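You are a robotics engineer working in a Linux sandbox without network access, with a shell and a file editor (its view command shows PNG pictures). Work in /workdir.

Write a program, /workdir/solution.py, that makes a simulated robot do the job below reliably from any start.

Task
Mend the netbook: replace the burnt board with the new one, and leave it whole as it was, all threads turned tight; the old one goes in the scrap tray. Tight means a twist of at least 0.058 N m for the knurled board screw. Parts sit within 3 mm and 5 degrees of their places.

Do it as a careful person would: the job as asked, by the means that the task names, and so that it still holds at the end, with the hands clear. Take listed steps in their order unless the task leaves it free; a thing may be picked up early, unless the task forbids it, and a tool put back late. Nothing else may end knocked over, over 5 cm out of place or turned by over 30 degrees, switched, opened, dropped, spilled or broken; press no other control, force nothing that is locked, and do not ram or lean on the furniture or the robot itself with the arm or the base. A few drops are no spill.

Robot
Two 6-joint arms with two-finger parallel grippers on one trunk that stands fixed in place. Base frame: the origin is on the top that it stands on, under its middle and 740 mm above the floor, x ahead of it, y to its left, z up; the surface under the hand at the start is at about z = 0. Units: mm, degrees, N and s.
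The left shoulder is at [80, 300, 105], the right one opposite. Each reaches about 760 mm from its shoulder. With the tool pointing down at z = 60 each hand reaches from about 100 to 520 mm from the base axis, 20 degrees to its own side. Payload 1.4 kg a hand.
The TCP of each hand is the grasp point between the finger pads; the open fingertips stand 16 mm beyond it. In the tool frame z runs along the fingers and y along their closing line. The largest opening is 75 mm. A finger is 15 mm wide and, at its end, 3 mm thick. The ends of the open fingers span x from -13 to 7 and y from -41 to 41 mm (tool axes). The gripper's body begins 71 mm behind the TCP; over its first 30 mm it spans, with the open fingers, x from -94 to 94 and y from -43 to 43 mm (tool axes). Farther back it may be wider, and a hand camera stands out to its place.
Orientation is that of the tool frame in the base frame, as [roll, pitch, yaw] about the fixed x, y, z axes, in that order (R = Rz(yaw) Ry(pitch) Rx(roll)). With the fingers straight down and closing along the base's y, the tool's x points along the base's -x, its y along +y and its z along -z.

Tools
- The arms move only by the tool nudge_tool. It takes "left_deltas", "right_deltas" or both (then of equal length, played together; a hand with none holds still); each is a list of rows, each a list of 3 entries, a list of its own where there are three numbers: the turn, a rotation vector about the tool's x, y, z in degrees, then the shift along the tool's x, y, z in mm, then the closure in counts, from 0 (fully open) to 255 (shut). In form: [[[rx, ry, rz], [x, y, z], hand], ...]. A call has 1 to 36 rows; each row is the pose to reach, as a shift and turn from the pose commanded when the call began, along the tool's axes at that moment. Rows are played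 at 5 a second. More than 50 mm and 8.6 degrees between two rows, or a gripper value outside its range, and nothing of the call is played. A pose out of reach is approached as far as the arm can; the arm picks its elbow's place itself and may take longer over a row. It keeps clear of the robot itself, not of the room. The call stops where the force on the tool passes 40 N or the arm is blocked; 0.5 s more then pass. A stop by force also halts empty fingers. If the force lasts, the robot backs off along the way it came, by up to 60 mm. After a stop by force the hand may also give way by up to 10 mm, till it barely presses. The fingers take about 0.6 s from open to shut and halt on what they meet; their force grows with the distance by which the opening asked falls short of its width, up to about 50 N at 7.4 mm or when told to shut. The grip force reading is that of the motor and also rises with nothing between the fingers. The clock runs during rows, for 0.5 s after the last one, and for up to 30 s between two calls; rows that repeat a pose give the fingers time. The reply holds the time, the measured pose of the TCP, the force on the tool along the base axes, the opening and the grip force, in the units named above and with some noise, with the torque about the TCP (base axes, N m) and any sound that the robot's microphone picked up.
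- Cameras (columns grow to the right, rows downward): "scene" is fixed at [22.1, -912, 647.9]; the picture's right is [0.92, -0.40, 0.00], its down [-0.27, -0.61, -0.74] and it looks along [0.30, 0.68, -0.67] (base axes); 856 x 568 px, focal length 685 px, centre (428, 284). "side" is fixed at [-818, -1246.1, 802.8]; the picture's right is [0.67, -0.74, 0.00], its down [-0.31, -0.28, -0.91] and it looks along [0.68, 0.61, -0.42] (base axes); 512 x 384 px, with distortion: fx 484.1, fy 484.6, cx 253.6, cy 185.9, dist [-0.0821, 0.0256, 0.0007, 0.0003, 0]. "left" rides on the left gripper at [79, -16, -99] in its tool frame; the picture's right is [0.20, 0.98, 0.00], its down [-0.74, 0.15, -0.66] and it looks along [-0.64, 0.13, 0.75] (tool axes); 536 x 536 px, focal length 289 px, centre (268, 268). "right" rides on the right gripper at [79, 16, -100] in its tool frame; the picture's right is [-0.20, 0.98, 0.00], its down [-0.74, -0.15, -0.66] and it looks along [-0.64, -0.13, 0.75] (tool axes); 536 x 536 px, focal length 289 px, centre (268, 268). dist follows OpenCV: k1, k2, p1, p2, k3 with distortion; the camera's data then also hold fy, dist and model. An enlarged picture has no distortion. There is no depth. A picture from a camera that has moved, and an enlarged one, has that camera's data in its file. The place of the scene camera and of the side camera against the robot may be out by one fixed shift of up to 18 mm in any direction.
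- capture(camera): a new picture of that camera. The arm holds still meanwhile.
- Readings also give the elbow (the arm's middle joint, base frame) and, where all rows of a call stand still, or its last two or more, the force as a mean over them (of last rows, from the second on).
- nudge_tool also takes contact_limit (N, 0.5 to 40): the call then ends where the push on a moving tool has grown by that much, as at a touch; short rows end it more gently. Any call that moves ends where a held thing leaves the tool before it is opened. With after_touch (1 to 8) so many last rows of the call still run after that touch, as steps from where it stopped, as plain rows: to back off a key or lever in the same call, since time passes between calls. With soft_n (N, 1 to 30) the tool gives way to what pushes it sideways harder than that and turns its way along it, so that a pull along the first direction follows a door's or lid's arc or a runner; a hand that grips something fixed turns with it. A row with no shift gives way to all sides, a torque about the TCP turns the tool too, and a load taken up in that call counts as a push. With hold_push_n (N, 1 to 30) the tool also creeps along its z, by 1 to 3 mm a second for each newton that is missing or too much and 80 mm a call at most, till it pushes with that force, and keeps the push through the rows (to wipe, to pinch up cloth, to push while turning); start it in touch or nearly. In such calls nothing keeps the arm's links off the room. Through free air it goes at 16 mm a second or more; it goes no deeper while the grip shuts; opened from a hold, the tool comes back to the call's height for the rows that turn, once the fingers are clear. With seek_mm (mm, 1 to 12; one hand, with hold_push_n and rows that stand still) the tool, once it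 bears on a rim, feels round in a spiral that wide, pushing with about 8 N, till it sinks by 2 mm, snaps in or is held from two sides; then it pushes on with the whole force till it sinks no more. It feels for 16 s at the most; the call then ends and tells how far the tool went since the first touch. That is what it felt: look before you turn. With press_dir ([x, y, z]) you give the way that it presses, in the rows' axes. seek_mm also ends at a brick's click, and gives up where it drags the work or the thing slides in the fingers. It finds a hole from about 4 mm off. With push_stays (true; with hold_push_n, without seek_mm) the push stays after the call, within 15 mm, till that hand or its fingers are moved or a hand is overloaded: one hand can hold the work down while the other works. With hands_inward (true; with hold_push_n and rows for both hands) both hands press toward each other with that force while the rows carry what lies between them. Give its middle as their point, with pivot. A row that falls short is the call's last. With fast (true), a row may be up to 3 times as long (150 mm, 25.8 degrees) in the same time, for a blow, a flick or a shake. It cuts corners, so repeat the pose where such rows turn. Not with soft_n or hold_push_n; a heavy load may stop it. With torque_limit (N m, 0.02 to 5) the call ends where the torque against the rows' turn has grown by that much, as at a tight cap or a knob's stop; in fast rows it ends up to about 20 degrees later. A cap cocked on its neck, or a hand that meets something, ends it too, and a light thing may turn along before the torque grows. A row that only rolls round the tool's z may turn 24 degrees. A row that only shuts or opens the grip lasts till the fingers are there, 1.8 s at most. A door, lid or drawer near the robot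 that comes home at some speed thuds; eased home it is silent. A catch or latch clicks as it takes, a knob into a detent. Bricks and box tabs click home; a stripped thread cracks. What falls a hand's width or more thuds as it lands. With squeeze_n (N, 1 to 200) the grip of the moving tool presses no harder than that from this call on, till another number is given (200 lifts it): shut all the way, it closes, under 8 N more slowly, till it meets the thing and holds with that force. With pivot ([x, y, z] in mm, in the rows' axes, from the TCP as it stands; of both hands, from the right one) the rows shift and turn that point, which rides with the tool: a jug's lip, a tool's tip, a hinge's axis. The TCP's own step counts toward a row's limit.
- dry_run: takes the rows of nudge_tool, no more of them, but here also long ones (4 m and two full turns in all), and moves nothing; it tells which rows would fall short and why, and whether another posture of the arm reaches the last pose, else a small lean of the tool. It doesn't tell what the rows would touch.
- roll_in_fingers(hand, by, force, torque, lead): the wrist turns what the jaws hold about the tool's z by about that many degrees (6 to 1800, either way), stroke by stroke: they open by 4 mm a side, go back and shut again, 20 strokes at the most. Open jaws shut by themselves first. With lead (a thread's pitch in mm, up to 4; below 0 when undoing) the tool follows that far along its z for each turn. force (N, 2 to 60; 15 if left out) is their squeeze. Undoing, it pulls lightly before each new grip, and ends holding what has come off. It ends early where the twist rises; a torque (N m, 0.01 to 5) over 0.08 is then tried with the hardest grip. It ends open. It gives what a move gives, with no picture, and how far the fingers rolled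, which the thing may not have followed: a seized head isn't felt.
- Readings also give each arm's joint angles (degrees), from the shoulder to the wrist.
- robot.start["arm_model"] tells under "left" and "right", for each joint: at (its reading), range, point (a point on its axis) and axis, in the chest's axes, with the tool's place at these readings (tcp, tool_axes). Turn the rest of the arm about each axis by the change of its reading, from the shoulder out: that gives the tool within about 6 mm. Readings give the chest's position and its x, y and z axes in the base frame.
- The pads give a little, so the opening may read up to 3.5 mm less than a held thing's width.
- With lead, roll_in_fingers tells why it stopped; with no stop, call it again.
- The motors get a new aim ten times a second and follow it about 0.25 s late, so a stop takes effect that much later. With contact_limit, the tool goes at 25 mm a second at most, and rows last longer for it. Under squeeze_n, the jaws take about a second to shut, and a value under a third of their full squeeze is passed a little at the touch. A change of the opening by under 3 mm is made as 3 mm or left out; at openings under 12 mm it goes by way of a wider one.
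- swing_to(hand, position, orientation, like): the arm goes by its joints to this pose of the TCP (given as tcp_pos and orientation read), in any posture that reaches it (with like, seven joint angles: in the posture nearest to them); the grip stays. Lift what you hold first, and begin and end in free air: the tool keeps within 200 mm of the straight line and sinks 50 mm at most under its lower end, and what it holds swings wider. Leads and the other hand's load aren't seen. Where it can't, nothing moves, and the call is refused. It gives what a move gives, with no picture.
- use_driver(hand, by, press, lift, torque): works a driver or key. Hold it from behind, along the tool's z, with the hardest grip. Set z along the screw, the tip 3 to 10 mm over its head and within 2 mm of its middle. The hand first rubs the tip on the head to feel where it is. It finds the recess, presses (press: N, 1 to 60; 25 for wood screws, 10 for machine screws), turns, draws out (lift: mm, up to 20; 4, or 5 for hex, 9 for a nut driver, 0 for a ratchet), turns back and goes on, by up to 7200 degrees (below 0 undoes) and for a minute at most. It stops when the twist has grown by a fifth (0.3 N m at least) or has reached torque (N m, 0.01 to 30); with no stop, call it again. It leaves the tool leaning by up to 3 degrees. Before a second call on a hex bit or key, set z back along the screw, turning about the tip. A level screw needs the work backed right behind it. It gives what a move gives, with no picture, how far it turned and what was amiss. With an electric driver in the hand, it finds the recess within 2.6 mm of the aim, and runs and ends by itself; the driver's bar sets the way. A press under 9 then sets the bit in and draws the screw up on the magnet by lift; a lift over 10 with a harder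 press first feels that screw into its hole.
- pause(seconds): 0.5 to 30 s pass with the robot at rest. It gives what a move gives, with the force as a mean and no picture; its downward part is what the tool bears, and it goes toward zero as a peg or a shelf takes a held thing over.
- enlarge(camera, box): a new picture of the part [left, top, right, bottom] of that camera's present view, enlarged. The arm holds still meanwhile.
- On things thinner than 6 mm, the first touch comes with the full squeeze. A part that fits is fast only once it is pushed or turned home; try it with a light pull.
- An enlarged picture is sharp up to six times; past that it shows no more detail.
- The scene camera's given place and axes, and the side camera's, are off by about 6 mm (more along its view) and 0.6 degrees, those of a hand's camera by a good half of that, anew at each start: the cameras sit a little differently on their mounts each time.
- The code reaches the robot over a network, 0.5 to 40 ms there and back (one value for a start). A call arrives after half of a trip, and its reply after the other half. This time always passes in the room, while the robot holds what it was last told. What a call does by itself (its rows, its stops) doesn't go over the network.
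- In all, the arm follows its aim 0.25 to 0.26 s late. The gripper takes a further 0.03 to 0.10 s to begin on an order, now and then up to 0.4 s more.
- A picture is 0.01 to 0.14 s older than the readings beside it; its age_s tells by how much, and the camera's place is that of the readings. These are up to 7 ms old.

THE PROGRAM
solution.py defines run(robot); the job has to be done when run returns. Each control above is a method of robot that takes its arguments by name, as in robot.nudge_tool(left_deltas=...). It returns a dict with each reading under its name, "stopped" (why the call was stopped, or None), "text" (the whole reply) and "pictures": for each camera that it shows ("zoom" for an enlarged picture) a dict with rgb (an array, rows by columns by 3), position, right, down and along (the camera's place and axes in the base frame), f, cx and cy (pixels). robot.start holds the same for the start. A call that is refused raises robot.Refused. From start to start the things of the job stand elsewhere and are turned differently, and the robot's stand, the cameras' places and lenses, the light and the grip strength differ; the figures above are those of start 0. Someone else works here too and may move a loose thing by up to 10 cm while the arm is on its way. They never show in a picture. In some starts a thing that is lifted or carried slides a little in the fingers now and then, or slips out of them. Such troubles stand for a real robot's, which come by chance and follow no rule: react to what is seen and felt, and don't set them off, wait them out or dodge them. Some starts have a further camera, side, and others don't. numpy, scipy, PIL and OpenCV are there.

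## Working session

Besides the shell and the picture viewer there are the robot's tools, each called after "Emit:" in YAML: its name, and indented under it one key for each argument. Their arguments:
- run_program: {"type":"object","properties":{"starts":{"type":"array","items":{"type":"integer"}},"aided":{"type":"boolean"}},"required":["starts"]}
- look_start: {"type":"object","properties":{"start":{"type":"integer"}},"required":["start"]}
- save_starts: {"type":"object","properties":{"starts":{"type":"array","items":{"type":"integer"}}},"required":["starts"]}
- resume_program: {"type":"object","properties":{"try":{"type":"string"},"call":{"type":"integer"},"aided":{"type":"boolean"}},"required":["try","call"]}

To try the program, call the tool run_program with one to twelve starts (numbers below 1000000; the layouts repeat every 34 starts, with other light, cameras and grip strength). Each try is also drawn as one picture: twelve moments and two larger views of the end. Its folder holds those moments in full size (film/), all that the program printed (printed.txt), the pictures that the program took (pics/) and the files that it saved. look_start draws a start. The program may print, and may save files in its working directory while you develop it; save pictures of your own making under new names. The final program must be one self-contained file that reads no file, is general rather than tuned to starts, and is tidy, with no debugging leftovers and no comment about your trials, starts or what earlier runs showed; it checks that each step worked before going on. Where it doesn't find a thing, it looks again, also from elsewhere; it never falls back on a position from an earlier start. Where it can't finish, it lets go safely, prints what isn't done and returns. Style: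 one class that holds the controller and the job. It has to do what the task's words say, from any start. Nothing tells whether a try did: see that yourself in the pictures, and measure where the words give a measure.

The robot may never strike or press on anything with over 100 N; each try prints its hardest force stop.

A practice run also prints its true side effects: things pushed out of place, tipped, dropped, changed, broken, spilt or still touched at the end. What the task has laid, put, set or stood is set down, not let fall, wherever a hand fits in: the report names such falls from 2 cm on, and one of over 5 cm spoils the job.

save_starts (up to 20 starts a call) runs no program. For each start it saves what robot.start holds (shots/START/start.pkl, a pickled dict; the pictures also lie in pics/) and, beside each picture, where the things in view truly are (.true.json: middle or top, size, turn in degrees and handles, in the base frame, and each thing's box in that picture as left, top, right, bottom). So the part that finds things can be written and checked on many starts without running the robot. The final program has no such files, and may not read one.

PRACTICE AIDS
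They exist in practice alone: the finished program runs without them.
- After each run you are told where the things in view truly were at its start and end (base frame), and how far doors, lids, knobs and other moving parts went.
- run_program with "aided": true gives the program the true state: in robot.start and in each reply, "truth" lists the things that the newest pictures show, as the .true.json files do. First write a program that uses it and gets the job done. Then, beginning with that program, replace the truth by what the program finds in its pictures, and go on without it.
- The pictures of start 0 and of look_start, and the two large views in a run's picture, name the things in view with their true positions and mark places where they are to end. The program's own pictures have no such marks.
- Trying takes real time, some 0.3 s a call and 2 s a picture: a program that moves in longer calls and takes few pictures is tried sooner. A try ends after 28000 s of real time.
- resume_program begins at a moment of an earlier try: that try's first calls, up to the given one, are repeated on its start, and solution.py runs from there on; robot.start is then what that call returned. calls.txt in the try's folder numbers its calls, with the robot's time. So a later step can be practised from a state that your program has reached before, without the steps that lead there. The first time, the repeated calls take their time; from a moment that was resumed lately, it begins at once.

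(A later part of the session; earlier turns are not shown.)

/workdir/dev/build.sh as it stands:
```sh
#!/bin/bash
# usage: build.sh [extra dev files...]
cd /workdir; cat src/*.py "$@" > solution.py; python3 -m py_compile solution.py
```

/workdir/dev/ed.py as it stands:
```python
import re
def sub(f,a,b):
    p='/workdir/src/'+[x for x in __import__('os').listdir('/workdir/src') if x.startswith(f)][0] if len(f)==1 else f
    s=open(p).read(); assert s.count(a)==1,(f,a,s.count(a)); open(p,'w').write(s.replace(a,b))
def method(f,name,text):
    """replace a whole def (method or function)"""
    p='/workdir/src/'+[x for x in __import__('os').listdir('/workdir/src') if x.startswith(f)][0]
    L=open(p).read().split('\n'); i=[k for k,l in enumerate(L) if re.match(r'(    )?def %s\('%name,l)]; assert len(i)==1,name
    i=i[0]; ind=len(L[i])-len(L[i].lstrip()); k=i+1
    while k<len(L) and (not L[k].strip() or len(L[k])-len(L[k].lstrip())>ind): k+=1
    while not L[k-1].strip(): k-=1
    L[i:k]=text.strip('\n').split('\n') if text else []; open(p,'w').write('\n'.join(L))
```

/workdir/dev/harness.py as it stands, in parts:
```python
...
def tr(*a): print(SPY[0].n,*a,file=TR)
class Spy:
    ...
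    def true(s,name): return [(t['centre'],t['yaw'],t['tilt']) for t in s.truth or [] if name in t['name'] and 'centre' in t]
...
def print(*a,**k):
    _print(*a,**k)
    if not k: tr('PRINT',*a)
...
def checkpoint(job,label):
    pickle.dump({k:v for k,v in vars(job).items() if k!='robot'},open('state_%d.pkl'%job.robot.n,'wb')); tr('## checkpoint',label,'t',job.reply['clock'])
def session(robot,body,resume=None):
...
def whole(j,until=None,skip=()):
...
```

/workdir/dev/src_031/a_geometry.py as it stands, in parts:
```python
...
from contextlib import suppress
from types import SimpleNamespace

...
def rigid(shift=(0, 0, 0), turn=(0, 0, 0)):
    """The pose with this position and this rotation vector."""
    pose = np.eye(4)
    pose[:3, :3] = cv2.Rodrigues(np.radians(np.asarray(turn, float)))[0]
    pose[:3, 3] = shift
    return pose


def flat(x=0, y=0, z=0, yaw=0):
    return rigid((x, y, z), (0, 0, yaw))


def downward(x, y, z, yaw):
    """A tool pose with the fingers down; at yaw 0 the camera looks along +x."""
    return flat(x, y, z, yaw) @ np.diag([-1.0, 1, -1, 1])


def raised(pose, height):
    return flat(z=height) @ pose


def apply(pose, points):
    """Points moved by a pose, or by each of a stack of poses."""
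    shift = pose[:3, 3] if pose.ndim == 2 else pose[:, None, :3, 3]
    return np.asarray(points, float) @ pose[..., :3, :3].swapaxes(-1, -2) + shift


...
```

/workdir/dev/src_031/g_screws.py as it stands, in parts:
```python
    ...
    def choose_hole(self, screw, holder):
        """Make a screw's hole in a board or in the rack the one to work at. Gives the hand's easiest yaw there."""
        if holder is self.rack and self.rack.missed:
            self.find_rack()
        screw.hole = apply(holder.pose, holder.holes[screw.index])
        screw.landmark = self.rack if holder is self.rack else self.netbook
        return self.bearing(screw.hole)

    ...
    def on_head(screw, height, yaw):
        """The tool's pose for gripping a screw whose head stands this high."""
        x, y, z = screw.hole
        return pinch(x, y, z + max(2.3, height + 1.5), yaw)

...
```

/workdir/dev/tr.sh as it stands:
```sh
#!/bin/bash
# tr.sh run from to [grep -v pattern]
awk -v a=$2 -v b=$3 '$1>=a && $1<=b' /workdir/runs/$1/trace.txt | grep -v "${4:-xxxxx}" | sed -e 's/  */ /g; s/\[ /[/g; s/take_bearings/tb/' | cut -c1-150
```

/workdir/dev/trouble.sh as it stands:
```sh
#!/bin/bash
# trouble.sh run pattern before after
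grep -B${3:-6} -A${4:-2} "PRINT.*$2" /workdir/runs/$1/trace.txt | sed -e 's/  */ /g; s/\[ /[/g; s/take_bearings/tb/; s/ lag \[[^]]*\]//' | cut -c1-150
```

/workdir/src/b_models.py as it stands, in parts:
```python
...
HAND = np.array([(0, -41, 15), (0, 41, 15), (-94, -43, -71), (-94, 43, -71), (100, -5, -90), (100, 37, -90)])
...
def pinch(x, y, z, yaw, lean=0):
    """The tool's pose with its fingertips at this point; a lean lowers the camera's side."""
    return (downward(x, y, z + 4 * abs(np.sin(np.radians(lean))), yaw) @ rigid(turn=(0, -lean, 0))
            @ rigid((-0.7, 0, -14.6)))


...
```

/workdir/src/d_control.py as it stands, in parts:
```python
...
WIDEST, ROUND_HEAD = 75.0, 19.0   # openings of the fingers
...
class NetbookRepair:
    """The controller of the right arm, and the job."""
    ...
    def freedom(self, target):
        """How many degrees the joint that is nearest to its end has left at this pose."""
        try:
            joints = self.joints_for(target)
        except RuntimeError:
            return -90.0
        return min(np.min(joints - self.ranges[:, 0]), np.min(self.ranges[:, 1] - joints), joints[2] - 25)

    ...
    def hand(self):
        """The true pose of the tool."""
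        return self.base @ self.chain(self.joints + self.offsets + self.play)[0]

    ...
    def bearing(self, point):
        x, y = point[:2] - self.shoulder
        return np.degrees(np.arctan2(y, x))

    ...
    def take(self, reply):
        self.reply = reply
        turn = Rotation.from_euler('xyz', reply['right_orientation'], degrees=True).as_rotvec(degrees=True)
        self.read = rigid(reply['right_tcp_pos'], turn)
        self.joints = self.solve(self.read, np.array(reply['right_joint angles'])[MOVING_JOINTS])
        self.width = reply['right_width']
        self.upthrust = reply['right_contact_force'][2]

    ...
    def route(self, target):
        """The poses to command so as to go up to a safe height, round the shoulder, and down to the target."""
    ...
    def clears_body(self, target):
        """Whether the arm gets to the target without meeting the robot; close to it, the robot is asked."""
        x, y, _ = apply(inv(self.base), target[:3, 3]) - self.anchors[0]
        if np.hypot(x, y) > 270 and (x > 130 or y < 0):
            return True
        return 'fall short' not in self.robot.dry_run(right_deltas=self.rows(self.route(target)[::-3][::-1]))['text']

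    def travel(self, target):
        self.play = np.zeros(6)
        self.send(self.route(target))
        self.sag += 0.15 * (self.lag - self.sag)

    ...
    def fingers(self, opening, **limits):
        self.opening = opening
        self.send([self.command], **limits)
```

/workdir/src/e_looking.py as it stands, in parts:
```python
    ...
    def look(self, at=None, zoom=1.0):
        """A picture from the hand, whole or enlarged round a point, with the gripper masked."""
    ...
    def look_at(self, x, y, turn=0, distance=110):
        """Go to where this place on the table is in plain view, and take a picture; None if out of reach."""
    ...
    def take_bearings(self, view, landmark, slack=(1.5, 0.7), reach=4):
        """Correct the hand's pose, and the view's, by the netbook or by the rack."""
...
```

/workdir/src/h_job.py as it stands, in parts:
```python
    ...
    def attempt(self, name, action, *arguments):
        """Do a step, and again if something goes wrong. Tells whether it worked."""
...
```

```bash
cd /workdir; dev/tr.sh 032_start313 14 70 | sed 's/ lag \[[^]]*\]//' | grep -v "rack False\|tray False" | head -70; ls runs/032_start313/v | sort -n | head -40 | tr '\n' ' '
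```

```text
14 tb 760/0.83 [-0.3 0.46 -0.22 -0.4 -0.09 -0.15] at [-0.13 61.1 98.97 0.31 89.65]
14 ## checkpoint after finding the netbook t 23.8
14 ==== looking round
15 travel [90.63 180.57 110.07 10. 30. ] miss [-0.52 -0.74 -0.93] F [-8.3, -4.5, -3.8]
16 spot new board True 133/0.34>182/0.49 297/0.83 297/0.83 [158.82 287.17 6.82 4.76 165.08]
17 travel [-29.01 261.86 110.07 10. 50. ] miss [0.04 0.8 0.06] F [4.5, 4.1, 2.5]
18 spot screw rack True 123/0.57 122/0.57 70/0.33 [-38.77 263.51 2.2 0.58 -0.19]
19 travel [-131.39 289.93 110. 0. 66. ] miss [-0.8 -0.66 -0.64] F [-3.2, -5.7, -1.5]
22 travel [-165.77 173.27 110. 0. 62. ] miss [0.13 -0.07 0.81] F [1.4, 1.6, 0.4]
25 travel [-56.23 71.62 110. 0. 25. ] miss [0.33 0.14 -0.11] F [-0.6, -1.0, 1.2]
27 travel [-22.58 -329.14 110.07 10. -50. ] miss [1.04 0.16 -0.07] F [-4.3, 5.5, -2.8]
28 spot scrap tray True 87/1.00 76/0.83 87/1.00 [-36.55 -257.94 0.09 0.4 1.52]
29 travel [-174.56 -302.32 110. 0. -70. ] miss [-0.76 0.65 1.03] F [2.5, -3.0, 1.3]
32 travel [-203.63 -222.44 110. 0. -70. ] miss [-0.76 0.92 -0.23] F [1.3, -2.3, 1.3]
35 travel [-360.38 -215.6 110. 0. -115. ] miss [0.13 -0.04 0.09] F [2.9, 4.1, -2.2]
37 travel [-356.57 -338.9 110. 0. -105. ] miss [0.72 0.54 -0.13] F [1.4, 5.4, -1.8]
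38 ## checkpoint after looking round t 58.4
38 ==== clearing the screw rack
39 travel [121.44 259.78 100.26 30. 36.23] miss [-0.47 0.52 -1.76] F [-3.1, -1.9, -0.5]
40 spot new board True 380/0.84 381/0.84 380/0.84 [159.4 287.75 7.01 4.74 165.05]
41 travel [122.03 260.35 100.26 30. 36.25] miss [-0.08 0.6 -1.35] F [-3.9, -3.0, -0.5]
42 spot new board True 146/0.32 386/0.85 386/0.85 [159.08 288.27 7.05 4.76 165.11]
43 travel [148.16 272.21 58.67 24.79 75.06] miss [0.65 0.61 1.5 ] F [6.8, 3.6, 1.6]
44 refit FAILED the new board is not where it was last seen ['9/0.02>26/0.06']
44 PRINT Trouble in clearing the screw rack: the new board is not where it was last seen.
45 travel [121.74 260.82 100.26 30. 36.31] miss [0.49 -0.15 0.75] F [5.9, 4.1, 3.1]
47 spot new board True 361/0.80 170/0.38 361/0.80 [240.63 311.58 5.34 0.65 159.9 ]
48 travel [91.71 299.25 106.79 20. 42. ] miss [-0.9 0.42 -1.88] F [-6.7, -5.6, -2.7]
49 spot new board True 349/0.86 349/0.86 104/0.29 [241.77 310.66 3.99 0.34 159.64]
50 travel [58.11 269.37 106.79 20. 42.03] miss [0.51 1.24 2.19] F [6.5, 5.1, 1.3]
51 spot new board False 281/0.81 154/0.44 277/0.79 
52 travel [118.47 185.93 100.26 30. 28.81] miss [0.13 0.36 1.54] F [5.0, 3.1, 0.9]
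53 spot new board True 306/0.73 146/0.37 310/0.74 [240.42 310.34 5.48 0.41 159.56]
54 travel [124.97 336.9 100.26 30. 42.61] miss [-0.84 -0.42 -3.47] F [-6.3, -5.0, -3.5]
55 spot new board True 380/0.84 189/0.42>379/0.84 116/0.26>164/0.36 [244.65 311.37 2.49 0.84 159.48]
56 travel [90.63 180.57 110.07 10. 30. ] miss [-0.52 0.67 -0.87] F [-6.2, -3.3, -2.5]
57 spot new board True 301/0.82 121/0.35>130/0.37 302/0.83 [240.65 308.96 4.68 0.83 159.84]
58 travel [-29.01 261.86 110.07 10. 50. ] miss [-0.46 0.4 -0.23] F [4.2, 4.6, 1.4]
59 spot new board False 48/0.14 48/0.12 27/0.12 
60 travel [-27.86 396.08 106.79 20. 60. ] miss [0.7 -1.13 -1.95] F [-5.1, -7.3, -3.3]
61 spot new board False 81/0.18 45/0.10 17/0.16 
62 travel [-131.39 289.93 110. 0. 66. ] miss [-0.9 0.17 0.8 ] F [4.5, 7.5, 2.0]
63 spot new board False 39/0.09 80/0.19 61/0.17 
65 travel [-56.23 71.62 110. 0. 25. ] miss [0.52 0.02 -0.4 ] F [4.0, 1.5, 1.6]
66 spot new board False 272/0.67 267/0.66 266/0.65 
68 travel [-165.77 173.27 110. 0. 62. ] miss [-0.28 0.45 0.02] F [1.5, 2.6, 0.8]
69 spot new board False 37/0.11 55/0.14 0/0.00 
70 travel [31.54 -83.64 110. 0. -10. ] miss [-0.2 -0.3 -0.37] F [-4.6, 0.0, -2.7]
2.jpg 4.jpg 6.jpg 8.jpg 10.jpg 12.jpg 14.jpg 16.jpg 18.jpg 20.jpg 23.jpg 26.jpg 28.jpg 30.jpg 33.jpg 36.jpg 38.jpg 40.jpg 42.jpg 44.jpg 47.jpg 49.jpg 51.jpg 53.jpg 55.jpg 57.jpg 59.jpg 61.jpg 63.jpg 66.jpg 69.jpg 71.jpg 74.jpg 76.jpg 79.jpg 81.jpg 83.jpg 86.jpg 88.jpg 90.jpg 
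```

```bash
cd /workdir; python3 - <<'E'
exec(open('/workdir/dev/tools.py').read())
import glob
f=sorted(glob.glob('/workdir/runs/032_start313/film/*'))[3]
ims=[cv2.imread('/workdir/runs/032_start313/v/%d.jpg'%n) for n in (42,55)]+[cv2.resize(cv2.imread(f),(858,536))]
cv2.imwrite('/workdir/view/m1.jpg',np.hstack(ims))
E
for n in 022 023 025 026 028 029 030 031 032; do python3 dev/events.py $n; done | grep -o "^[0-9]*\|[0-9]*:moved[^;]*" | grep -B1 moved | grep -v '^--' | tr '\n' ' ' | sed 's/  */ /g' | fold -w 220
```

```text
105 392:moved new board [ -94. -244. 0.]->[-167. -272. 5.] 112 417:moved new board [-279. -280. 91.]->[-346. -209. 85.] 124 876:moved cooler [-254. -95. -164.]->[-257. -2. -170.] 128 966:moved cooler [-203. -330. -93.]->
[-146. -306. -93.] 179 919:moved battery [-169. -281. 3.]->[-221. -301. 4.] 210 459:moved scrap tray [ 104. -240. -6.]->[ 102. -274. -6.] 214 501:moved new board [-105. -310. -87.]->[ -87. -214. -93.] 237 963:moved coole
r [-123. 215. 90.]->[-139. 265. 90.] 256 477:moved new board [-273. -318. -90.]->[-227. -263. -92.] 290 937:moved battery [-184. -325. -88.]->[-160. -568. -172.] 939:moved battery [-160. -568. -172.]->[-108. -537. -171.]
 944:moved battery [-108. -537. -171.]->[ -71. -568. -177.] 951:moved battery [ -55. -564. -177.]->[ -28. -537. -172.] 961:moved battery [ -43. -526. 177.]->[ -28. -504. -174.] 311 932:moved battery [-130. -235. 10.]->[-
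145. -288. 10.] 312 449:moved scrap tray [ 104. -239. -6.]->[ 102. -274. -6.] 313 47:moved new board [159. 288. 165.]->[241. 312. 160.] 
```

View /workdir/view/m1.jpg

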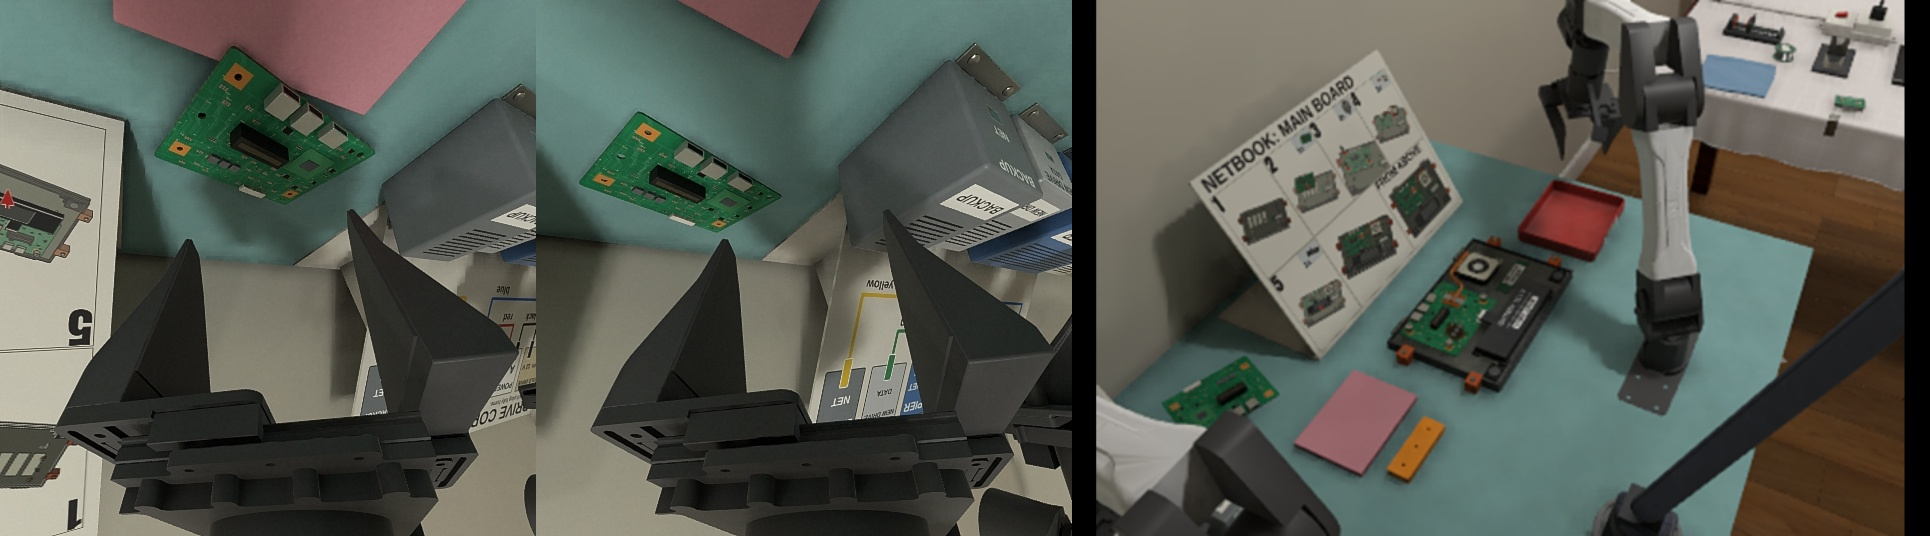

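```bash
cd /workdir; cat > dev/off.py <<'E'
import pickle,glob
for f in sorted(glob.glob('/workdir/src/*.py')): pass
exec(''.join(open(f).read() for f in sorted(glob.glob('/workdir/src/*.py'))))
np.set_printoptions(precision=2,suppress=True,linewidth=200)
def load(run,n):
    j=NetbookRepair.__new__(NetbookRepair); vars(j).update(pickle.load(open('/workdir/runs/%s/state_%d.pkl'%(run,n),'rb'))); j.clears_body=lambda t:True; return j
E
cat > /tmp/a.py <<'E'
exec(open('/workdir/dev/off.py').read())
j=load('032_start313',38); print(j.shoulder,j.anchors,j.home[:3,3]); j.play[:]=0
for lean in (-40,-25,-10,0,10,20,30,35,40,45,50,60):
    row=[]
    for rel in (0,30,45,70,90,110):
        ok=[r for r in range(100,760,5) if j.freedom(flat(*j.shoulder,0,35)@pinch(r,0,5,rel,lean))>2]
        row.append((ok[0],ok[-1]) if ok else None)
    p=pinch(0,0,5,0,lean)
    print(lean,row,'low',apply(p,HAND)[2:,2].min().round())
print('side lean')
for lean in (20,30,40,50,55,60):
    row=[]
    for rel in (-90,-60,60,90):
        P=lambda r:flat(*j.shoulder,0,35)@rigid((r,0,5),(0,-lean,0))@pinch(0,0,0,rel)
        ok=[r for r in range(100,760,5) if j.freedom(P(r))>2]
        row.append((ok[0],ok[-1],apply(P(0),HAND)[2:,2].min().round()) if ok else None)
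    print(lean,row)
import json
R=[]
for n in range(34):
    for f in glob.glob('/workdir/shots/%d/pics/*.true.json'%n):
        t=json.load(open(f)); t=t if isinstance(t,list) else t.get('things',t)
        b=[x for x in t if x['name']=='new board']; tr=[x for x in t if x['name']=='scrap tray']
        if b and tr: R.append((n,int(np.hypot(b[0]['centre'][0]-60,b[0]['centre'][1]+300)),int(np.hypot(tr[0]['centre'][0]-60,tr[0]['centre'][1]+300)))); break
print(sorted(r[1] for r in R)); print(sorted(r[2] for r in R))
E
python3 /tmp/a.py
```

```text
[-273.75  -29.81] [[  60.2 -300.    64. ]
 [  80.2 -299.9  104.9]
 [ 190.9 -299.5  344.6]
 [ 441.7 -298.7  371.4]
 [ 481.5 -298.6  297.5]
 [ 442.1 -298.6  262.1]] [ 398.6 -297.8  130.9]
-40 [(100, 205), (100, 230), (100, 260), (100, 355), (100, 465), (100, 560)] low 12.0
-25 [(100, 300), (100, 320), (100, 350), (100, 420), (100, 490), (100, 550)] low 44.0
-10 [(100, 400), (100, 410), (100, 425), (100, 465), (100, 500), (100, 535)] low 74.0
0 [(100, 460), (100, 465), (100, 470), (100, 485), (100, 500), (100, 515)] low 91.0
10 [(100, 505), (100, 505), (100, 505), (100, 505), (100, 500), (100, 495)] low 91.0
20 [(100, 550), (100, 545), (100, 535), (100, 520), (100, 500), (165, 465)] low 71.0
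30 [(100, 600), (100, 585), (100, 570), (100, 535), (115, 490), None] low 48.0
35 [(100, 620), (100, 605), (100, 585), (100, 540), (160, 485), None] low 36.0
40 [(115, 645), (100, 625), (100, 600), (115, 545), (205, 475), None] low 24.0
45 [(140, 665), (100, 645), (100, 620), (140, 550), (260, 465), None] low 12.0
50 [(165, 685), (110, 665), (120, 635), (170, 555), (325, 445), None] low -1.0
60 [(280, 725), (135, 695), (155, 665), (230, 565), None, None] low -25.0
side lean
20 [(100, 595, np.float64(71.0)), (100, 575, np.float64(85.0)), (100, 575, np.float64(75.0)), (100, 595, np.float64(71.0))]
30 [(100, 640, np.float64(58.0)), (100, 620, np.float64(69.0)), (100, 620, np.float64(55.0)), (100, 640, np.float64(58.0))]
40 [(100, 685, np.float64(43.0)), (100, 665, np.float64(50.0)), (100, 665, np.float64(33.0)), (100, 685, np.float64(43.0))]
50 [(100, 720, np.float64(27.0)), (100, 705, np.float64(31.0)), (100, 705, np.float64(10.0)), (100, 720, np.float64(27.0))]
55 [(100, 735, np.float64(19.0)), (100, 720, np.float64(21.0)), (100, 720, np.float64(-2.0)), (105, 735, np.float64(19.0))]
60 [(100, 750, np.float64(11.0)), (100, 735, np.float64(11.0)), (105, 735, np.float64(-13.0)), (110, 750, np.float64(11.0))]
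[200, 238, 287, 355, 394, 420, 421, 425, 430, 431, 435, 446, 451, 466, 469, 472, 478, 485, 488, 501, 507, 510, 526, 526, 527, 529, 536, 539, 541, 588, 593]
[272, 282, 323, 336, 338, 363, 365, 370, 371, 377, 378, 379, 381, 382, 385, 385, 386, 390, 392, 396, 396, 396, 398, 398, 407, 433, 436, 442, 448, 455, 487]
```

```bash
cd /workdir; cat > /tmp/e.py <<'E'
exec(open('/workdir/dev/ed.py').read())
method('e','look_at','''    def look_at(self, x, y, turn=0):
        """Go to where this place on the table is in plain view, and take a picture; None if out of reach."""
        for short, lean in product((0, 45, 90), (0, 10, -10, 20, -20, 30, 40)):
            pose = (flat(x, y, 0, self.bearing((x, y))) @ downward(-short, 0, 0, turn) @ rigid(turn=(0, -lean, 0))
                    @ rigid((-10, 0, -110)))
            if self.freedom(pose) > 3 and pose[0, 3] < (100 if lean < 30 else 170) and self.clears_body(pose):
                self.travel(pose)
                if self.opening < WIDEST and not self.load:
                    self.fingers(WIDEST)
                return self.look()
        return None
''')
sub('a',"from types import","from itertools import product\nfrom types import")
E
python3 /tmp/e.py; dev/trouble.sh 032_start305 "come to rest" 16 4
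cat > dev/x_drop.py <<'E'
def drops(j):
    rng=np.random.default_rng(int(abs(j.read[0,3]*1000+j.read[1,3]*77+j.joints[3]*991)))
    whole(j,'cooler off')
    for s in j.screws:
        j.attempt('undo',j.undo,s); j.done.append('undoing the '+s.name); checkpoint(j,'holding '+s.name)
        yaw=j.choose_hole(s,j.rack)
        poses=j.route(raised(j.on_head(s,0,yaw),20))
        k=int(rng.integers(3,max(4,len(poses)-3)))
        rows=j.rows(poses[:k+2]); 
        for r in rows[-3:]: r[2]=170
        j.take(j.robot.nudge_tool(right_deltas=rows)); j.command=poses[k+1]; j.opening=25; s.pose=j.hand@j.grip; j.load=None
        at=j.hand[:3,3]; j.fingers(25); checkpoint(j,'dropped '+s.name)
        j.look_at(*at[:2]); 
        tr('DROP',at,[(apply(j.base,c),y,t) for c,y,t in j.robot.true('screw')])
    j.travel(downward(0,100,200,0)); j.look(); T=j.robot.true('screw')
    for c,y,t in T:
        p=apply(j.base,c); print('screw',p,y,t)
        for turn in (0,60,-60):
            v=j.look_at(*p[:2],turn)
            if v:
                with suppress(RuntimeError): j.take_bearings(v,j.netbook)
                j.look(p,2); tr('TRUTH',[t for t in j.robot.truth if 'screw' in t['name']]); j.look(p,5)
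def run(robot): session(robot,drops)
E
dev/build.sh dev/harness.py dev/x_drop.py
```

```text
226 press (3, 14.0) calls 4 [0.4 0.51 -3.45] F [4.1, 5.1, 6.2] over 1.7 False
227 tb 163/0.99 [0.47 -0.24 0.78 0.06 -0.09 -0.08] at [-42.9 237.64 35.3 0.57 50.12]
228 see_head 56/1.00 56/1.00 [0. -0. 0. 0. 0. -0.18] at [-43.79 236.57 30.71 0.22 -12.7 ] grip [1.36 0.02 4.6 ]
231 tb 152/0.99 [-0.93 0.52 -0.61 0.05 0.08 0.18] at [-42.01 234.81 36.03 0.75 50. ]
233 tb 155/0.99 [0.52 -0.02 0.16 0. -0.16 -0.12] at [-41.09 234.6 36.79 0.66 49.88]
235 tb 166/1.00 [-0.27 0.15 -0.05 0.01 0.04 0.03] at [-40.47 234.66 38.44 0.7 49.81]
237 tb 167/1.00 [0.42 -0.41 -0.36 -0.07 0. 0.03] at [-39.85 233.57 38.78 0.55 49.64]
239 tb 155/1.00 [-0.11 -1.22 -0.63 0.03 -0.05 -0.21] at [-41.15 232.14 37.49 0.78 49.62]
241 tb 177/1.00 [1.27 -0.01 1.27 0.1 -0.07 -0.11] at [-39.59 234.81 39.52 0.38 49.61]
243 tb 172/1.00 [0.17 0.55 0.3 0. 0.06 -0. ] at [-40.1 234.95 38.93 0.7 49.81]
245 tb 154/0.99 [-0.25 -0.66 -0.54 -0.15 -0. 0.03] at [-41.94 233.1 36.84 1.07 49.85]
247 tb 171/1.00 [0.08 0.66 0.26 0.05 -0.01 -0.01] at [-40.08 235.26 38.84 0.65 49.83]
249 tb 153/0.99 [-0.5 -0.52 -0.35 0.03 0.07 0. ] at [-42.74 232.25 36.26 1.05 49.84]
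251 tb 168/0.99 [-0.61 0.12 -0.09 -0.17 0.01 0.1 ] at [-40.99 235.37 38.77 0.41 49.84]
253 tb 169/1.00 [-0.19 1.39 0.54 0.18 0.02 0.2 ] at [-40.68 235.67 38.73 0.48 49.84]
254 line_up FAILED the hand does not come to rest at its aim ['172/1.00', '154/0.99', '171/1.00', '153/0.99', '168/0.99', '169/1.00']
254 PRINT Trouble in storing the first screw: the hand does not come to rest at its aim.
255 travel [-43.74 237.13 46.28 0.75 49.82] miss [-0.85 0.15 -2.01] F [0.7, -0.7, 0.8]
256 tb 186/1.00 [-0.38 0.28 -0.75 -1.06 0.27 -0.41] at [-43.27 237.26 47.54 1.53 49.52]
257 see_head 56/1.00 56/1.00 [0. -0. -0. -0. -0. -0.19] at [-44.21 236.13 42.97 0.78 -13.49] grip [1.36 0.02 4.6 ]
259 tb 159/0.99 [-0.28 -0.04 0.18 -0.2 0.09 -0.02] at [-43.83 236.65 37.26 1.34 49.5 ]
```

Emit:
run_program:
  starts: [1,2,3,4,5,6,8,9]
  aided: true

```text
start 1: the program ran to its end; ended at 507 s after 384 calls; force stops 0; side effects: none; picture: runs/033_start1/film.png
truly, at the start (base frame, mm): new board middle [288.0, 55.0, 17.0], turned 157.0 degrees; knurled board screw middle [353.0, -167.0, 19.0], turned -90.0 degrees; knurled board screw middle [286.0, -167.0, 19.0], turned -90.0 degrees; knurled board screw middle [286.0, -272.0, 19.0], turned -90.0 degrees; netbook cooler middle [332.0, -303.0, 20.0], turned -90.0 degrees; netbook battery middle [239.0, -257.0, 18.0], turned -90.0 degrees; burnt board middle [316.0, -219.0, 21.0], turned -90.0 degrees; scrap top [238.0, -520.0, 4.0], turned -76.0 degrees; netbook leaflet middle [532.0, -240.0, 133.0], turned -89.0 degrees; wiring chart middle [553.0, 375.0, 133.0], turned -90.0 degrees; red power plug middle [242.0, 223.0, 6.0], turned 180.0 degrees; yellow network plug middle [277.0, 167.0, 7.0], turned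 180.0 degrees; green data plug middle [207.0, 163.0, 5.0], turned 180.0 degrees; black power plug middle [172.0, 218.0, 6.0], turned 180.0 degrees; scrap tray middle [238.0, -520.0, 13.0], turned -76.0 degrees; foam pad middle [338.0, -21.0, 5.0], turned -116.0 degrees
truly, at the end (base frame, mm): new board middle [71.0, -577.0, 6.0], turned -177.0 degrees; knurled board screw middle [373.0, -101.0, 5.0], turned 78.0 degrees; knurled board screw middle [244.0, -101.0, 5.0], turned -29.0 degrees; knurled board screw middle [283.0, -164.0, 21.0], turned -35.0 degrees; netbook cooler middle [135.0, 36.0, 8.0], turned -83.0 degrees; netbook battery middle [-55.0, -548.0, 8.0], turned -87.0 degrees; burnt board middle [316.0, -220.0, 21.0], turned -90.0 degrees; scrap top [238.0, -520.0, 4.0], turned -76.0 degrees; wiring chart middle [553.0, 375.0, 133.0], turned -90.0 degrees; foam pad middle [338.0, -21.0, 5.0], turned -116.0 degrees; red power plug middle [242.0, 223.0, 6.0], turned 180.0 degrees; yellow network plug middle [277.0, 167.0, 7.0], turned 180.0 degrees; netbook leaflet middle [532.0, -240.0, 133.0], turned -89.0 degrees; green data plug middle [207.0, 163.0, 5.0], turned 180.0 degrees; black power plug middle [172.0, 218.0, 6.0], turned 180.0 degrees; blue data plug middle [137.0, 173.0, 5.0], turned 180.0 degrees
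screw [ 89.21 163.26   5.44] 78.0 90
screw [-40.38 163.76   5.44] -29.0 90
screw [ -1.29 100.65  21.86] -35.0 90
real time 479 cpu 40

start 2: the program ran to its end; ended at 452 s after 359 calls; force stops 0; side effects: none; picture: runs/033_start2/film.png
truly, at the start (base frame, mm): new board middle [446.0, -6.0, 16.0], turned 157.0 degrees; knurled board screw middle [353.0, -217.0, 19.0], turned -90.0 degrees; knurled board screw middle [286.0, -217.0, 19.0], turned -90.0 degrees; knurled board screw middle [286.0, -322.0, 19.0], turned -90.0 degrees; netbook cooler middle [332.0, -353.0, 20.0], turned -90.0 degrees; netbook battery middle [239.0, -307.0, 18.0], turned -90.0 degrees; burnt board middle [316.0, -269.0, 21.0], turned -90.0 degrees; scrap top [351.0, -561.0, 4.0], turned -88.0 degrees; wiring chart middle [553.0, 325.0, 133.0], turned -90.0 degrees; netbook leaflet middle [540.0, -382.0, 133.0], turned -91.0 degrees; yellow network plug middle [277.0, 117.0, 7.0], turned 180.0 degrees; foam pad middle [444.0, -59.0, 5.0], turned -94.0 degrees; scrap tray middle [351.0, -561.0, 13.0], turned -88.0 degrees
truly, at the end (base frame, mm): new board middle [446.0, -6.0, 16.0], turned 157.0 degrees; knurled board screw middle [281.0, -68.0, 5.0], turned 20.0 degrees; knurled board screw middle [282.0, -198.0, 16.0], turned -7.0 degrees; knurled board screw middle [300.0, -288.0, 21.0], turned -23.0 degrees; netbook cooler middle [321.0, -84.0, 8.0], turned -85.0 degrees; netbook battery middle [225.0, -576.0, 8.0], turned -74.0 degrees; burnt board middle [316.0, -269.0, 21.0], turned -90.0 degrees; scrap top [351.0, -561.0, 4.0], turned -88.0 degrees; wiring chart middle [553.0, 325.0, 133.0], turned -90.0 degrees; yellow network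 plug middle [277.0, 117.0, 7.0], turned 180.0 degrees; netbook leaflet middle [540.0, -382.0, 133.0], turned -91.0 degrees; scrap tray middle [351.0, -561.0, 13.0], turned -88.0 degrees; foam pad middle [444.0, -59.0, 5.0], turned -94.0 degrees
screw [-16.2  250.13   7.51] 20.0 90
screw [-14.25 120.15  18.7 ] -7.0 56
screw [ 4.31 30.24 23.8 ] -23.0 90
real time 444 cpu 34

start 3: the program ran to its end; ended at 475 s after 358 calls; force stops 0; side effects: none; picture: runs/033_start3/film.png
truly, at the start (base frame, mm): new board middle [297.0, -138.0, 18.0], turned -20.0 degrees; knurled board screw middle [403.0, -267.0, 19.0], turned -90.0 degrees; knurled board screw middle [336.0, -267.0, 19.0], turned -90.0 degrees; knurled board screw middle [336.0, -372.0, 19.0], turned -90.0 degrees; netbook cooler middle [382.0, -403.0, 20.0], turned -90.0 degrees; netbook battery middle [289.0, -357.0, 18.0], turned -90.0 degrees; burnt board middle [366.0, -319.0, 21.0], turned -90.0 degrees; scrap top [374.0, -620.0, 4.0], turned -90.0 degrees; wiring chart middle [603.0, 275.0, 133.0], turned -90.0 degrees; netbook leaflet middle [593.0, -393.0, 133.0], turned -92.0 degrees; foam pad middle [387.0, -105.0, 5.0], turned -90.0 degrees; red power plug middle [292.0, 123.0, 6.0], turned 180.0 degrees; yellow network plug middle [327.0, 67.0, 7.0], turned 180.0 degrees; black power plug middle [222.0, 118.0, 6.0], turned 180.0 degrees; green data plug middle [257.0, 63.0, 5.0], turned 180.0 degrees; scrap tray middle [374.0, -620.0, 13.0], turned -90.0 degrees
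truly, at the end (base frame, mm): new board middle [194.0, -545.0, 6.0], turned -61.0 degrees; knurled board screw middle [371.0, -198.0, 5.0], turned 42.0 degrees; knurled board screw middle [331.0, -249.0, 15.0], turned 8.0 degrees; knurled board screw middle [358.0, -253.0, 17.0], turned 8.0 degrees; netbook cooler middle [-43.0, -615.0, 8.0], turned 73.0 degrees; netbook battery middle [109.0, -606.0, 8.0], turned -53.0 degrees; burnt board middle [366.0, -320.0, 21.0], turned -90.0 degrees; scrap top [374.0, -620.0, 4.0], turned -90.0 degrees; foam pad middle [387.0, -105.0, 5.0], turned -90.0 degrees; wiring chart middle [603.0, 275.0, 133.0], turned -90.0 degrees; red power plug middle [292.0, 123.0, 6.0], turned 180.0 degrees; netbook leaflet middle [593.0, -393.0, 133.0], turned -92.0 degrees; yellow network plug middle [327.0, 67.0, 7.0], turned 180.0 degrees; black power plug middle [222.0, 118.0, 6.0], turned 180.0 degrees; green data plug middle [257.0, 63.0, 5.0], turned 180.0 degrees; scrap tray middle [374.0, -620.0, 13.0], turned -90.0 degrees
screw [ 37.32 170.81   7.04] 42.0 90
screw [ -2.8  119.67  17.23] 8.0 82
screw [ 24.52 116.    19.2 ] 8.0 107
real time 477 cpu 46

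start 4: the program ran to its end; ended at 453 s after 352 calls; force stops 0; side effects: none; picture: runs/033_start4/film.png
truly, at the start (base frame, mm): new board middle [433.0, 35.0, 16.0], turned -104.0 degrees; knurled board screw middle [403.0, -167.0, 19.0], turned -90.0 degrees; knurled board screw middle [336.0, -167.0, 19.0], turned -90.0 degrees; knurled board screw middle [336.0, -272.0, 19.0], turned -90.0 degrees; netbook cooler middle [382.0, -303.0, 20.0], turned -90.0 degrees; netbook battery middle [289.0, -257.0, 18.0], turned -90.0 degrees; burnt board middle [366.0, -219.0, 21.0], turned -90.0 degrees; scrap top [321.0, -513.0, 4.0], turned -95.0 degrees; red power plug middle [292.0, 223.0, 6.0], turned 180.0 degrees; yellow network plug middle [327.0, 167.0, 7.0], turned 180.0 degrees; netbook leaflet middle [598.0, -269.0, 133.0], turned -88.0 degrees; wiring chart middle [603.0, 375.0, 133.0], turned -90.0 degrees; black power plug middle [222.0, 218.0, 6.0], turned 180.0 degrees; green data plug middle [257.0, 163.0, 5.0], turned 180.0 degrees; scrap tray middle [321.0, -513.0, 13.0], turned -95.0 degrees; blue data plug middle [187.0, 173.0, 5.0], turned 180.0 degrees
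truly, at the end (base frame, mm): new board middle [433.0, 35.0, 16.0], turned -104.0 degrees; knurled board screw middle [417.0, -122.0, 5.0], turned 158.0 degrees; knurled board screw middle [322.0, -72.0, 5.0], turned -12.0 degrees; knurled board screw middle [324.0, -25.0, 5.0], turned 19.0 degrees; netbook cooler middle [101.0, -565.0, 8.0], turned -87.0 degrees; netbook battery middle [193.0, -557.0, 8.0], turned -84.0 degrees; burnt board middle [366.0, -220.0, 21.0], turned -90.0 degrees; scrap top [321.0, -513.0, 4.0], turned -95.0 degrees; foam pad middle [408.0, -25.0, 5.0], turned -78.0 degrees; red power plug middle [292.0, 223.0, 6.0], turned 180.0 degrees; yellow network plug middle [327.0, 167.0, 7.0], turned 180.0 degrees; wiring chart middle [603.0, 375.0, 133.0], turned -90.0 degrees; black power plug middle [222.0, 218.0, 6.0], turned 180.0 degrees; green data plug middle [257.0, 163.0, 5.0], turned 180.0 degrees; blue data plug middle [187.0, 173.0, 5.0], turned 180.0 degrees; netbook leaflet middle [598.0, -269.0, 133.0], turned -88.0 degrees
screw [106.29 145.12   3.98] 158.0 90
screw [ 11.14 195.04   2.97] -12.0 90
screw [ 12.8  241.97   3.25] 19.0 90
real time 441 cpu 33

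start 5: the program ran to its end; ended at 487 s after 382 calls; force stops 0; side effects: none; picture: runs/033_start5/film.png
truly, at the start (base frame, mm): new board middle [353.0, -129.0, 18.0], turned -141.0 degrees; knurled board screw middle [403.0, -267.0, 19.0], turned -90.0 degrees; knurled board screw middle [336.0, -267.0, 19.0], turned -90.0 degrees; knurled board screw middle [336.0, -372.0, 19.0], turned -90.0 degrees; netbook cooler middle [382.0, -403.0, 20.0], turned -90.0 degrees; netbook battery middle [289.0, -357.0, 18.0], turned -90.0 degrees; burnt board middle [366.0, -319.0, 21.0], turned -90.0 degrees; scrap top [338.0, -627.0, 4.0], turned -96.0 degrees; wiring chart middle [603.0, 275.0, 133.0], turned -90.0 degrees; netbook leaflet middle [603.0, -320.0, 133.0], turned -90.0 degrees; red power plug middle [292.0, 123.0, 6.0], turned 180.0 degrees; foam pad middle [376.0, -83.0, 5.0], turned -90.0 degrees; yellow network plug middle [327.0, 67.0, 7.0], turned 180.0 degrees; black power plug middle [222.0, 118.0, 6.0], turned 180.0 degrees; green data plug middle [257.0, 63.0, 5.0], turned 180.0 degrees; blue data plug middle [187.0, 73.0, 5.0], turned 180.0 degrees
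truly, at the end (base frame, mm): new board middle [-30.0, -571.0, 6.0], turned 86.0 degrees; knurled board screw middle [404.0, -214.0, 5.0], turned 162.0 degrees; knurled board screw middle [303.0, -197.0, 5.0], turned 0.0 degrees; knurled board screw middle [346.0, -182.0, 5.0], turned 22.0 degrees; netbook cooler middle [211.0, -4.0, 8.0], turned -31.0 degrees; netbook battery middle [217.0, -599.0, 8.0], turned -80.0 degrees; burnt board middle [366.0, -319.0, 21.0], turned -90.0 degrees; scrap top [338.0, -627.0, 4.0], turned -96.0 degrees; foam pad middle [376.0, -83.0, 5.0], turned -90.0 degrees; wiring chart middle [603.0, 275.0, 133.0], turned -90.0 degrees; red power plug middle [292.0, 123.0, 6.0], turned 180.0 degrees; netbook leaflet middle [603.0, -320.0, 133.0], turned -90.0 degrees; black power plug middle [222.0, 118.0, 6.0], turned 180.0 degrees; green data plug middle [257.0, 63.0, 5.0], turned 180.0 degrees; blue data plug middle [187.0, 73.0, 5.0], turned 180.0 degrees
screw [ 75.02 156.39   6.96] 162.0 90
screw [-26.58 172.94   7.43] 0.0 90
screw [ 16.91 188.38   7.98] 22.0 90
real time 475 cpu 39

start 6: the program ran to its end; ended at 454 s after 361 calls; force stops 0; side effects: none; picture: runs/033_start6/film.png
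truly, at the start (base frame, mm): new board middle [366.0, 60.0, 17.0], turned -134.0 degrees; knurled board screw middle [403.0, -167.0, 19.0], turned -90.0 degrees; knurled board screw middle [336.0, -167.0, 19.0], turned -90.0 degrees; knurled board screw middle [336.0, -272.0, 19.0], turned -90.0 degrees; netbook cooler middle [382.0, -303.0, 20.0], turned -90.0 degrees; netbook battery middle [289.0, -257.0, 18.0], turned -90.0 degrees; burnt board middle [366.0, -219.0, 21.0], turned -90.0 degrees; scrap top [433.0, -538.0, 4.0], turned -96.0 degrees; red power plug middle [292.0, 223.0, 6.0], turned 180.0 degrees; wiring chart middle [603.0, 375.0, 133.0], turned -90.0 degrees; netbook leaflet middle [586.0, -175.0, 133.0], turned -90.0 degrees; black power plug middle [222.0, 218.0, 6.0], turned 180.0 degrees; green data plug middle [257.0, 163.0, 5.0], turned 180.0 degrees; scrap tray middle [433.0, -538.0, 13.0], turned -96.0 degrees; blue data plug middle [187.0, 173.0, 5.0], turned 180.0 degrees; foam pad middle [387.0, -5.0, 5.0], turned -90.0 degrees
truly, at the end (base frame, mm): new board middle [-24.0, -561.0, 6.0], turned 88.0 degrees; knurled board screw middle [352.0, -90.0, 5.0], turned -111.0 degrees; knurled board screw middle [331.0, -119.0, 9.0], turned -38.0 degrees; knurled board screw middle [348.0, -99.0, 9.0], turned 67.0 degrees; netbook cooler middle [382.0, -303.0, 20.0], turned -90.0 degrees; netbook battery middle [289.0, -257.0, 18.0], turned -90.0 degrees; burnt board middle [366.0, -219.0, 21.0], turned -90.0 degrees; scrap top [433.0, -538.0, 4.0], turned -96.0 degrees; foam pad middle [387.0, -5.0, 5.0], turned -90.0 degrees; red power plug middle [292.0, 223.0, 6.0], turned 180.0 degrees; wiring chart middle [603.0, 375.0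, 133.0], turned -90.0 degrees; black power plug middle [222.0, 218.0, 6.0], turned 180.0 degrees; green data plug middle [257.0, 163.0, 5.0], turned 180.0 degrees; netbook leaflet middle [586.0, -175.0, 133.0], turned -90.0 degrees; blue data plug middle [187.0, 173.0, 5.0], turned 180.0 degrees
Trouble in clearing the screw rack: the new board is not where it was last seen.
Trouble in clearing the screw rack: the new board is not where it was last seen.
Trouble in clearing the screw rack: the new board is not where it was last seen.
Trouble in clearing the screw rack: the new board is not where it was last seen.
Trouble in clearing the screw rack: the new board is not where it was last seen.
Trouble in clearing the screw rack: the new board is not where it was last seen.
GAVE UP at clearing the screw rack
screw [ 13.45 182.11   7.  ] -111.0 90
screw [ -7.88 153.04  12.09] -38.0 0
screw [  9.08 173.15  12.17] 67.0 180
real time 456 cpu 46

start 8: the program ran to its end; ended at 502 s after 402 calls; force stops 0; side effects: none; picture: runs/033_start8/film.png
truly, at the start (base frame, mm): new board middle [204.0, -110.0, 18.0], turned 131.0 degrees; knurled board screw middle [236.0, -267.0, 19.0], turned -90.0 degrees; knurled board screw middle [236.0, -372.0, 19.0], turned -90.0 degrees; netbook cooler middle [282.0, -403.0, 20.0], turned -90.0 degrees; netbook battery middle [189.0, -357.0, 18.0], turned -90.0 degrees; burnt board middle [266.0, -319.0, 21.0], turned -90.0 degrees; scrap top [237.0, -627.0, 4.0], turned -96.0 degrees; wiring chart middle [503.0, 275.0, 133.0], turned -90.0 degrees; scrap tray middle [237.0, -627.0, 13.0], turned -96.0 degrees; red power plug middle [192.0, 123.0, 6.0], turned 180.0 degrees; yellow network plug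 middle [227.0, 67.0, 7.0], turned 180.0 degrees; netbook leaflet middle [494.0, -429.0, 133.0], turned -88.0 degrees; black power plug middle [122.0, 118.0, 6.0], turned 180.0 degrees; green data plug middle [157.0, 63.0, 5.0], turned 180.0 degrees; blue data plug middle [87.0, 73.0, 5.0], turned 180.0 degrees; foam pad middle [306.0, -101.0, 5.0], turned -85.0 degrees
truly, at the end (base frame, mm): new board middle [91.0, -623.0, 6.0], turned -100.0 degrees; knurled board screw middle [217.0, -121.0, 5.0], turned -150.0 degrees; knurled board screw middle [206.0, -180.0, 9.0], turned 53.0 degrees; knurled board screw middle [246.0, -107.0, 5.0], turned -137.0 degrees; netbook cooler middle [-104.0, -509.0, 8.0], turned -163.0 degrees; netbook battery middle [-18.0, -607.0, 8.0], turned -107.0 degrees; burnt board middle [266.0, -319.0, 21.0], turned -90.0 degrees; scrap top [237.0, -627.0, 4.0], turned -96.0 degrees; wiring chart middle [503.0, 275.0, 133.0], turned -90.0 degrees; foam pad middle [306.0, -101.0, 5.0], turned -85.0 degrees; yellow network plug middle [227.0, 67.0, 7.0], turned 180.0 degrees; green data plug middle [157.0, 63.0, 5.0], turned 180.0 degrees; red power plug middle [192.0, 123.0, 6.0], turned 180.0 degrees; blue data plug middle [87.0, 73.0, 5.0], turned 180.0 degrees; black power plug middle [122.0, 118.0, 6.0], turned 180.0 degrees; netbook leaflet middle [494.0, -429.0, 133.0], turned -88.0 degrees
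screw [-11.23 242.39   5.19] -150.0 90
screw [-22.92 183.61   9.88] 53.0 180
screw [ 17.81 256.47   6.31] -137.0 90
real time 499 cpu 47

start 9: the program ran to its end; ended at 454 s after 342 calls; force stops 0; side effects: none; picture: runs/033_start9/film.png
truly, at the start (base frame, mm): new board middle [471.0, -37.0, 16.0], turned 12.0 degrees; knurled board screw middle [403.0, -217.0, 19.0], turned -90.0 degrees; knurled board screw middle [336.0, -217.0, 19.0], turned -90.0 degrees; knurled board screw middle [336.0, -322.0, 19.0], turned -90.0 degrees; netbook cooler middle [382.0, -353.0, 20.0], turned -90.0 degrees; netbook battery middle [289.0, -307.0, 18.0], turned -90.0 degrees; burnt board middle [366.0, -269.0, 21.0], turned -90.0 degrees; scrap top [312.0, -563.0, 4.0], turned -98.0 degrees; wiring chart middle [603.0, 325.0, 133.0], turned -90.0 degrees; netbook leaflet middle [582.0, -388.0, 133.0], turned -89.0 degrees; red power plug middle [292.0, 173.0, 6.0], turned 180.0 degrees; yellow network plug middle [327.0, 117.0, 7.0], turned 180.0 degrees; black power plug middle [222.0, 168.0, 6.0], turned 180.0 degrees; foam pad middle [419.0, -75.0, 5.0], turned -108.0 degrees; green data plug middle [257.0, 113.0, 5.0], turned 180.0 degrees; blue data plug middle [187.0, 123.0, 5.0], turned 180.0 degrees
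truly, at the end (base frame, mm): new board middle [470.0, -37.0, 16.0], turned 12.0 degrees; knurled board screw middle [325.0, -94.0, 5.0], turned -129.0 degrees; knurled board screw middle [328.0, -197.0, 15.0], turned -43.0 degrees; knurled board screw middle [357.0, -162.0, 5.0], turned 10.0 degrees; netbook cooler middle [75.0, -601.0, 8.0], turned -106.0 degrees; netbook battery middle [169.0, -600.0, 8.0], turned -103.0 degrees; burnt board middle [366.0, -269.0, 21.0], turned -90.0 degrees; scrap top [312.0, -563.0, 4.0], turned -98.0 degrees; foam pad middle [419.0, -75.0, 5.0], turned -108.0 degrees; wiring chart middle [603.0, 325.0, 133.0], turned -90.0 degrees; red power plug middle [292.0, 173.0, 6.0], turned 180.0 degrees; yellow network plug middle [327.0, 117.0, 7.0], turned 180.0 degrees; black power plug middle [222.0, 168.0, 6.0], turned 180.0 degrees; green data plug middle [257.0, 113.0, 5.0], turned 180.0 degrees; blue data plug middle [187.0, 123.0, 5.0], turned 180.0 degrees; netbook leaflet middle [582.0, -388.0, 133.0], turned -89.0 degrees
screw [  0.4  226.29   5.46] -129.0 90
screw [  3.02 123.32  15.94] -43.0 90
screw [ 32.13 158.4    5.86] 10.0 90
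real time 432 cpu 33
```

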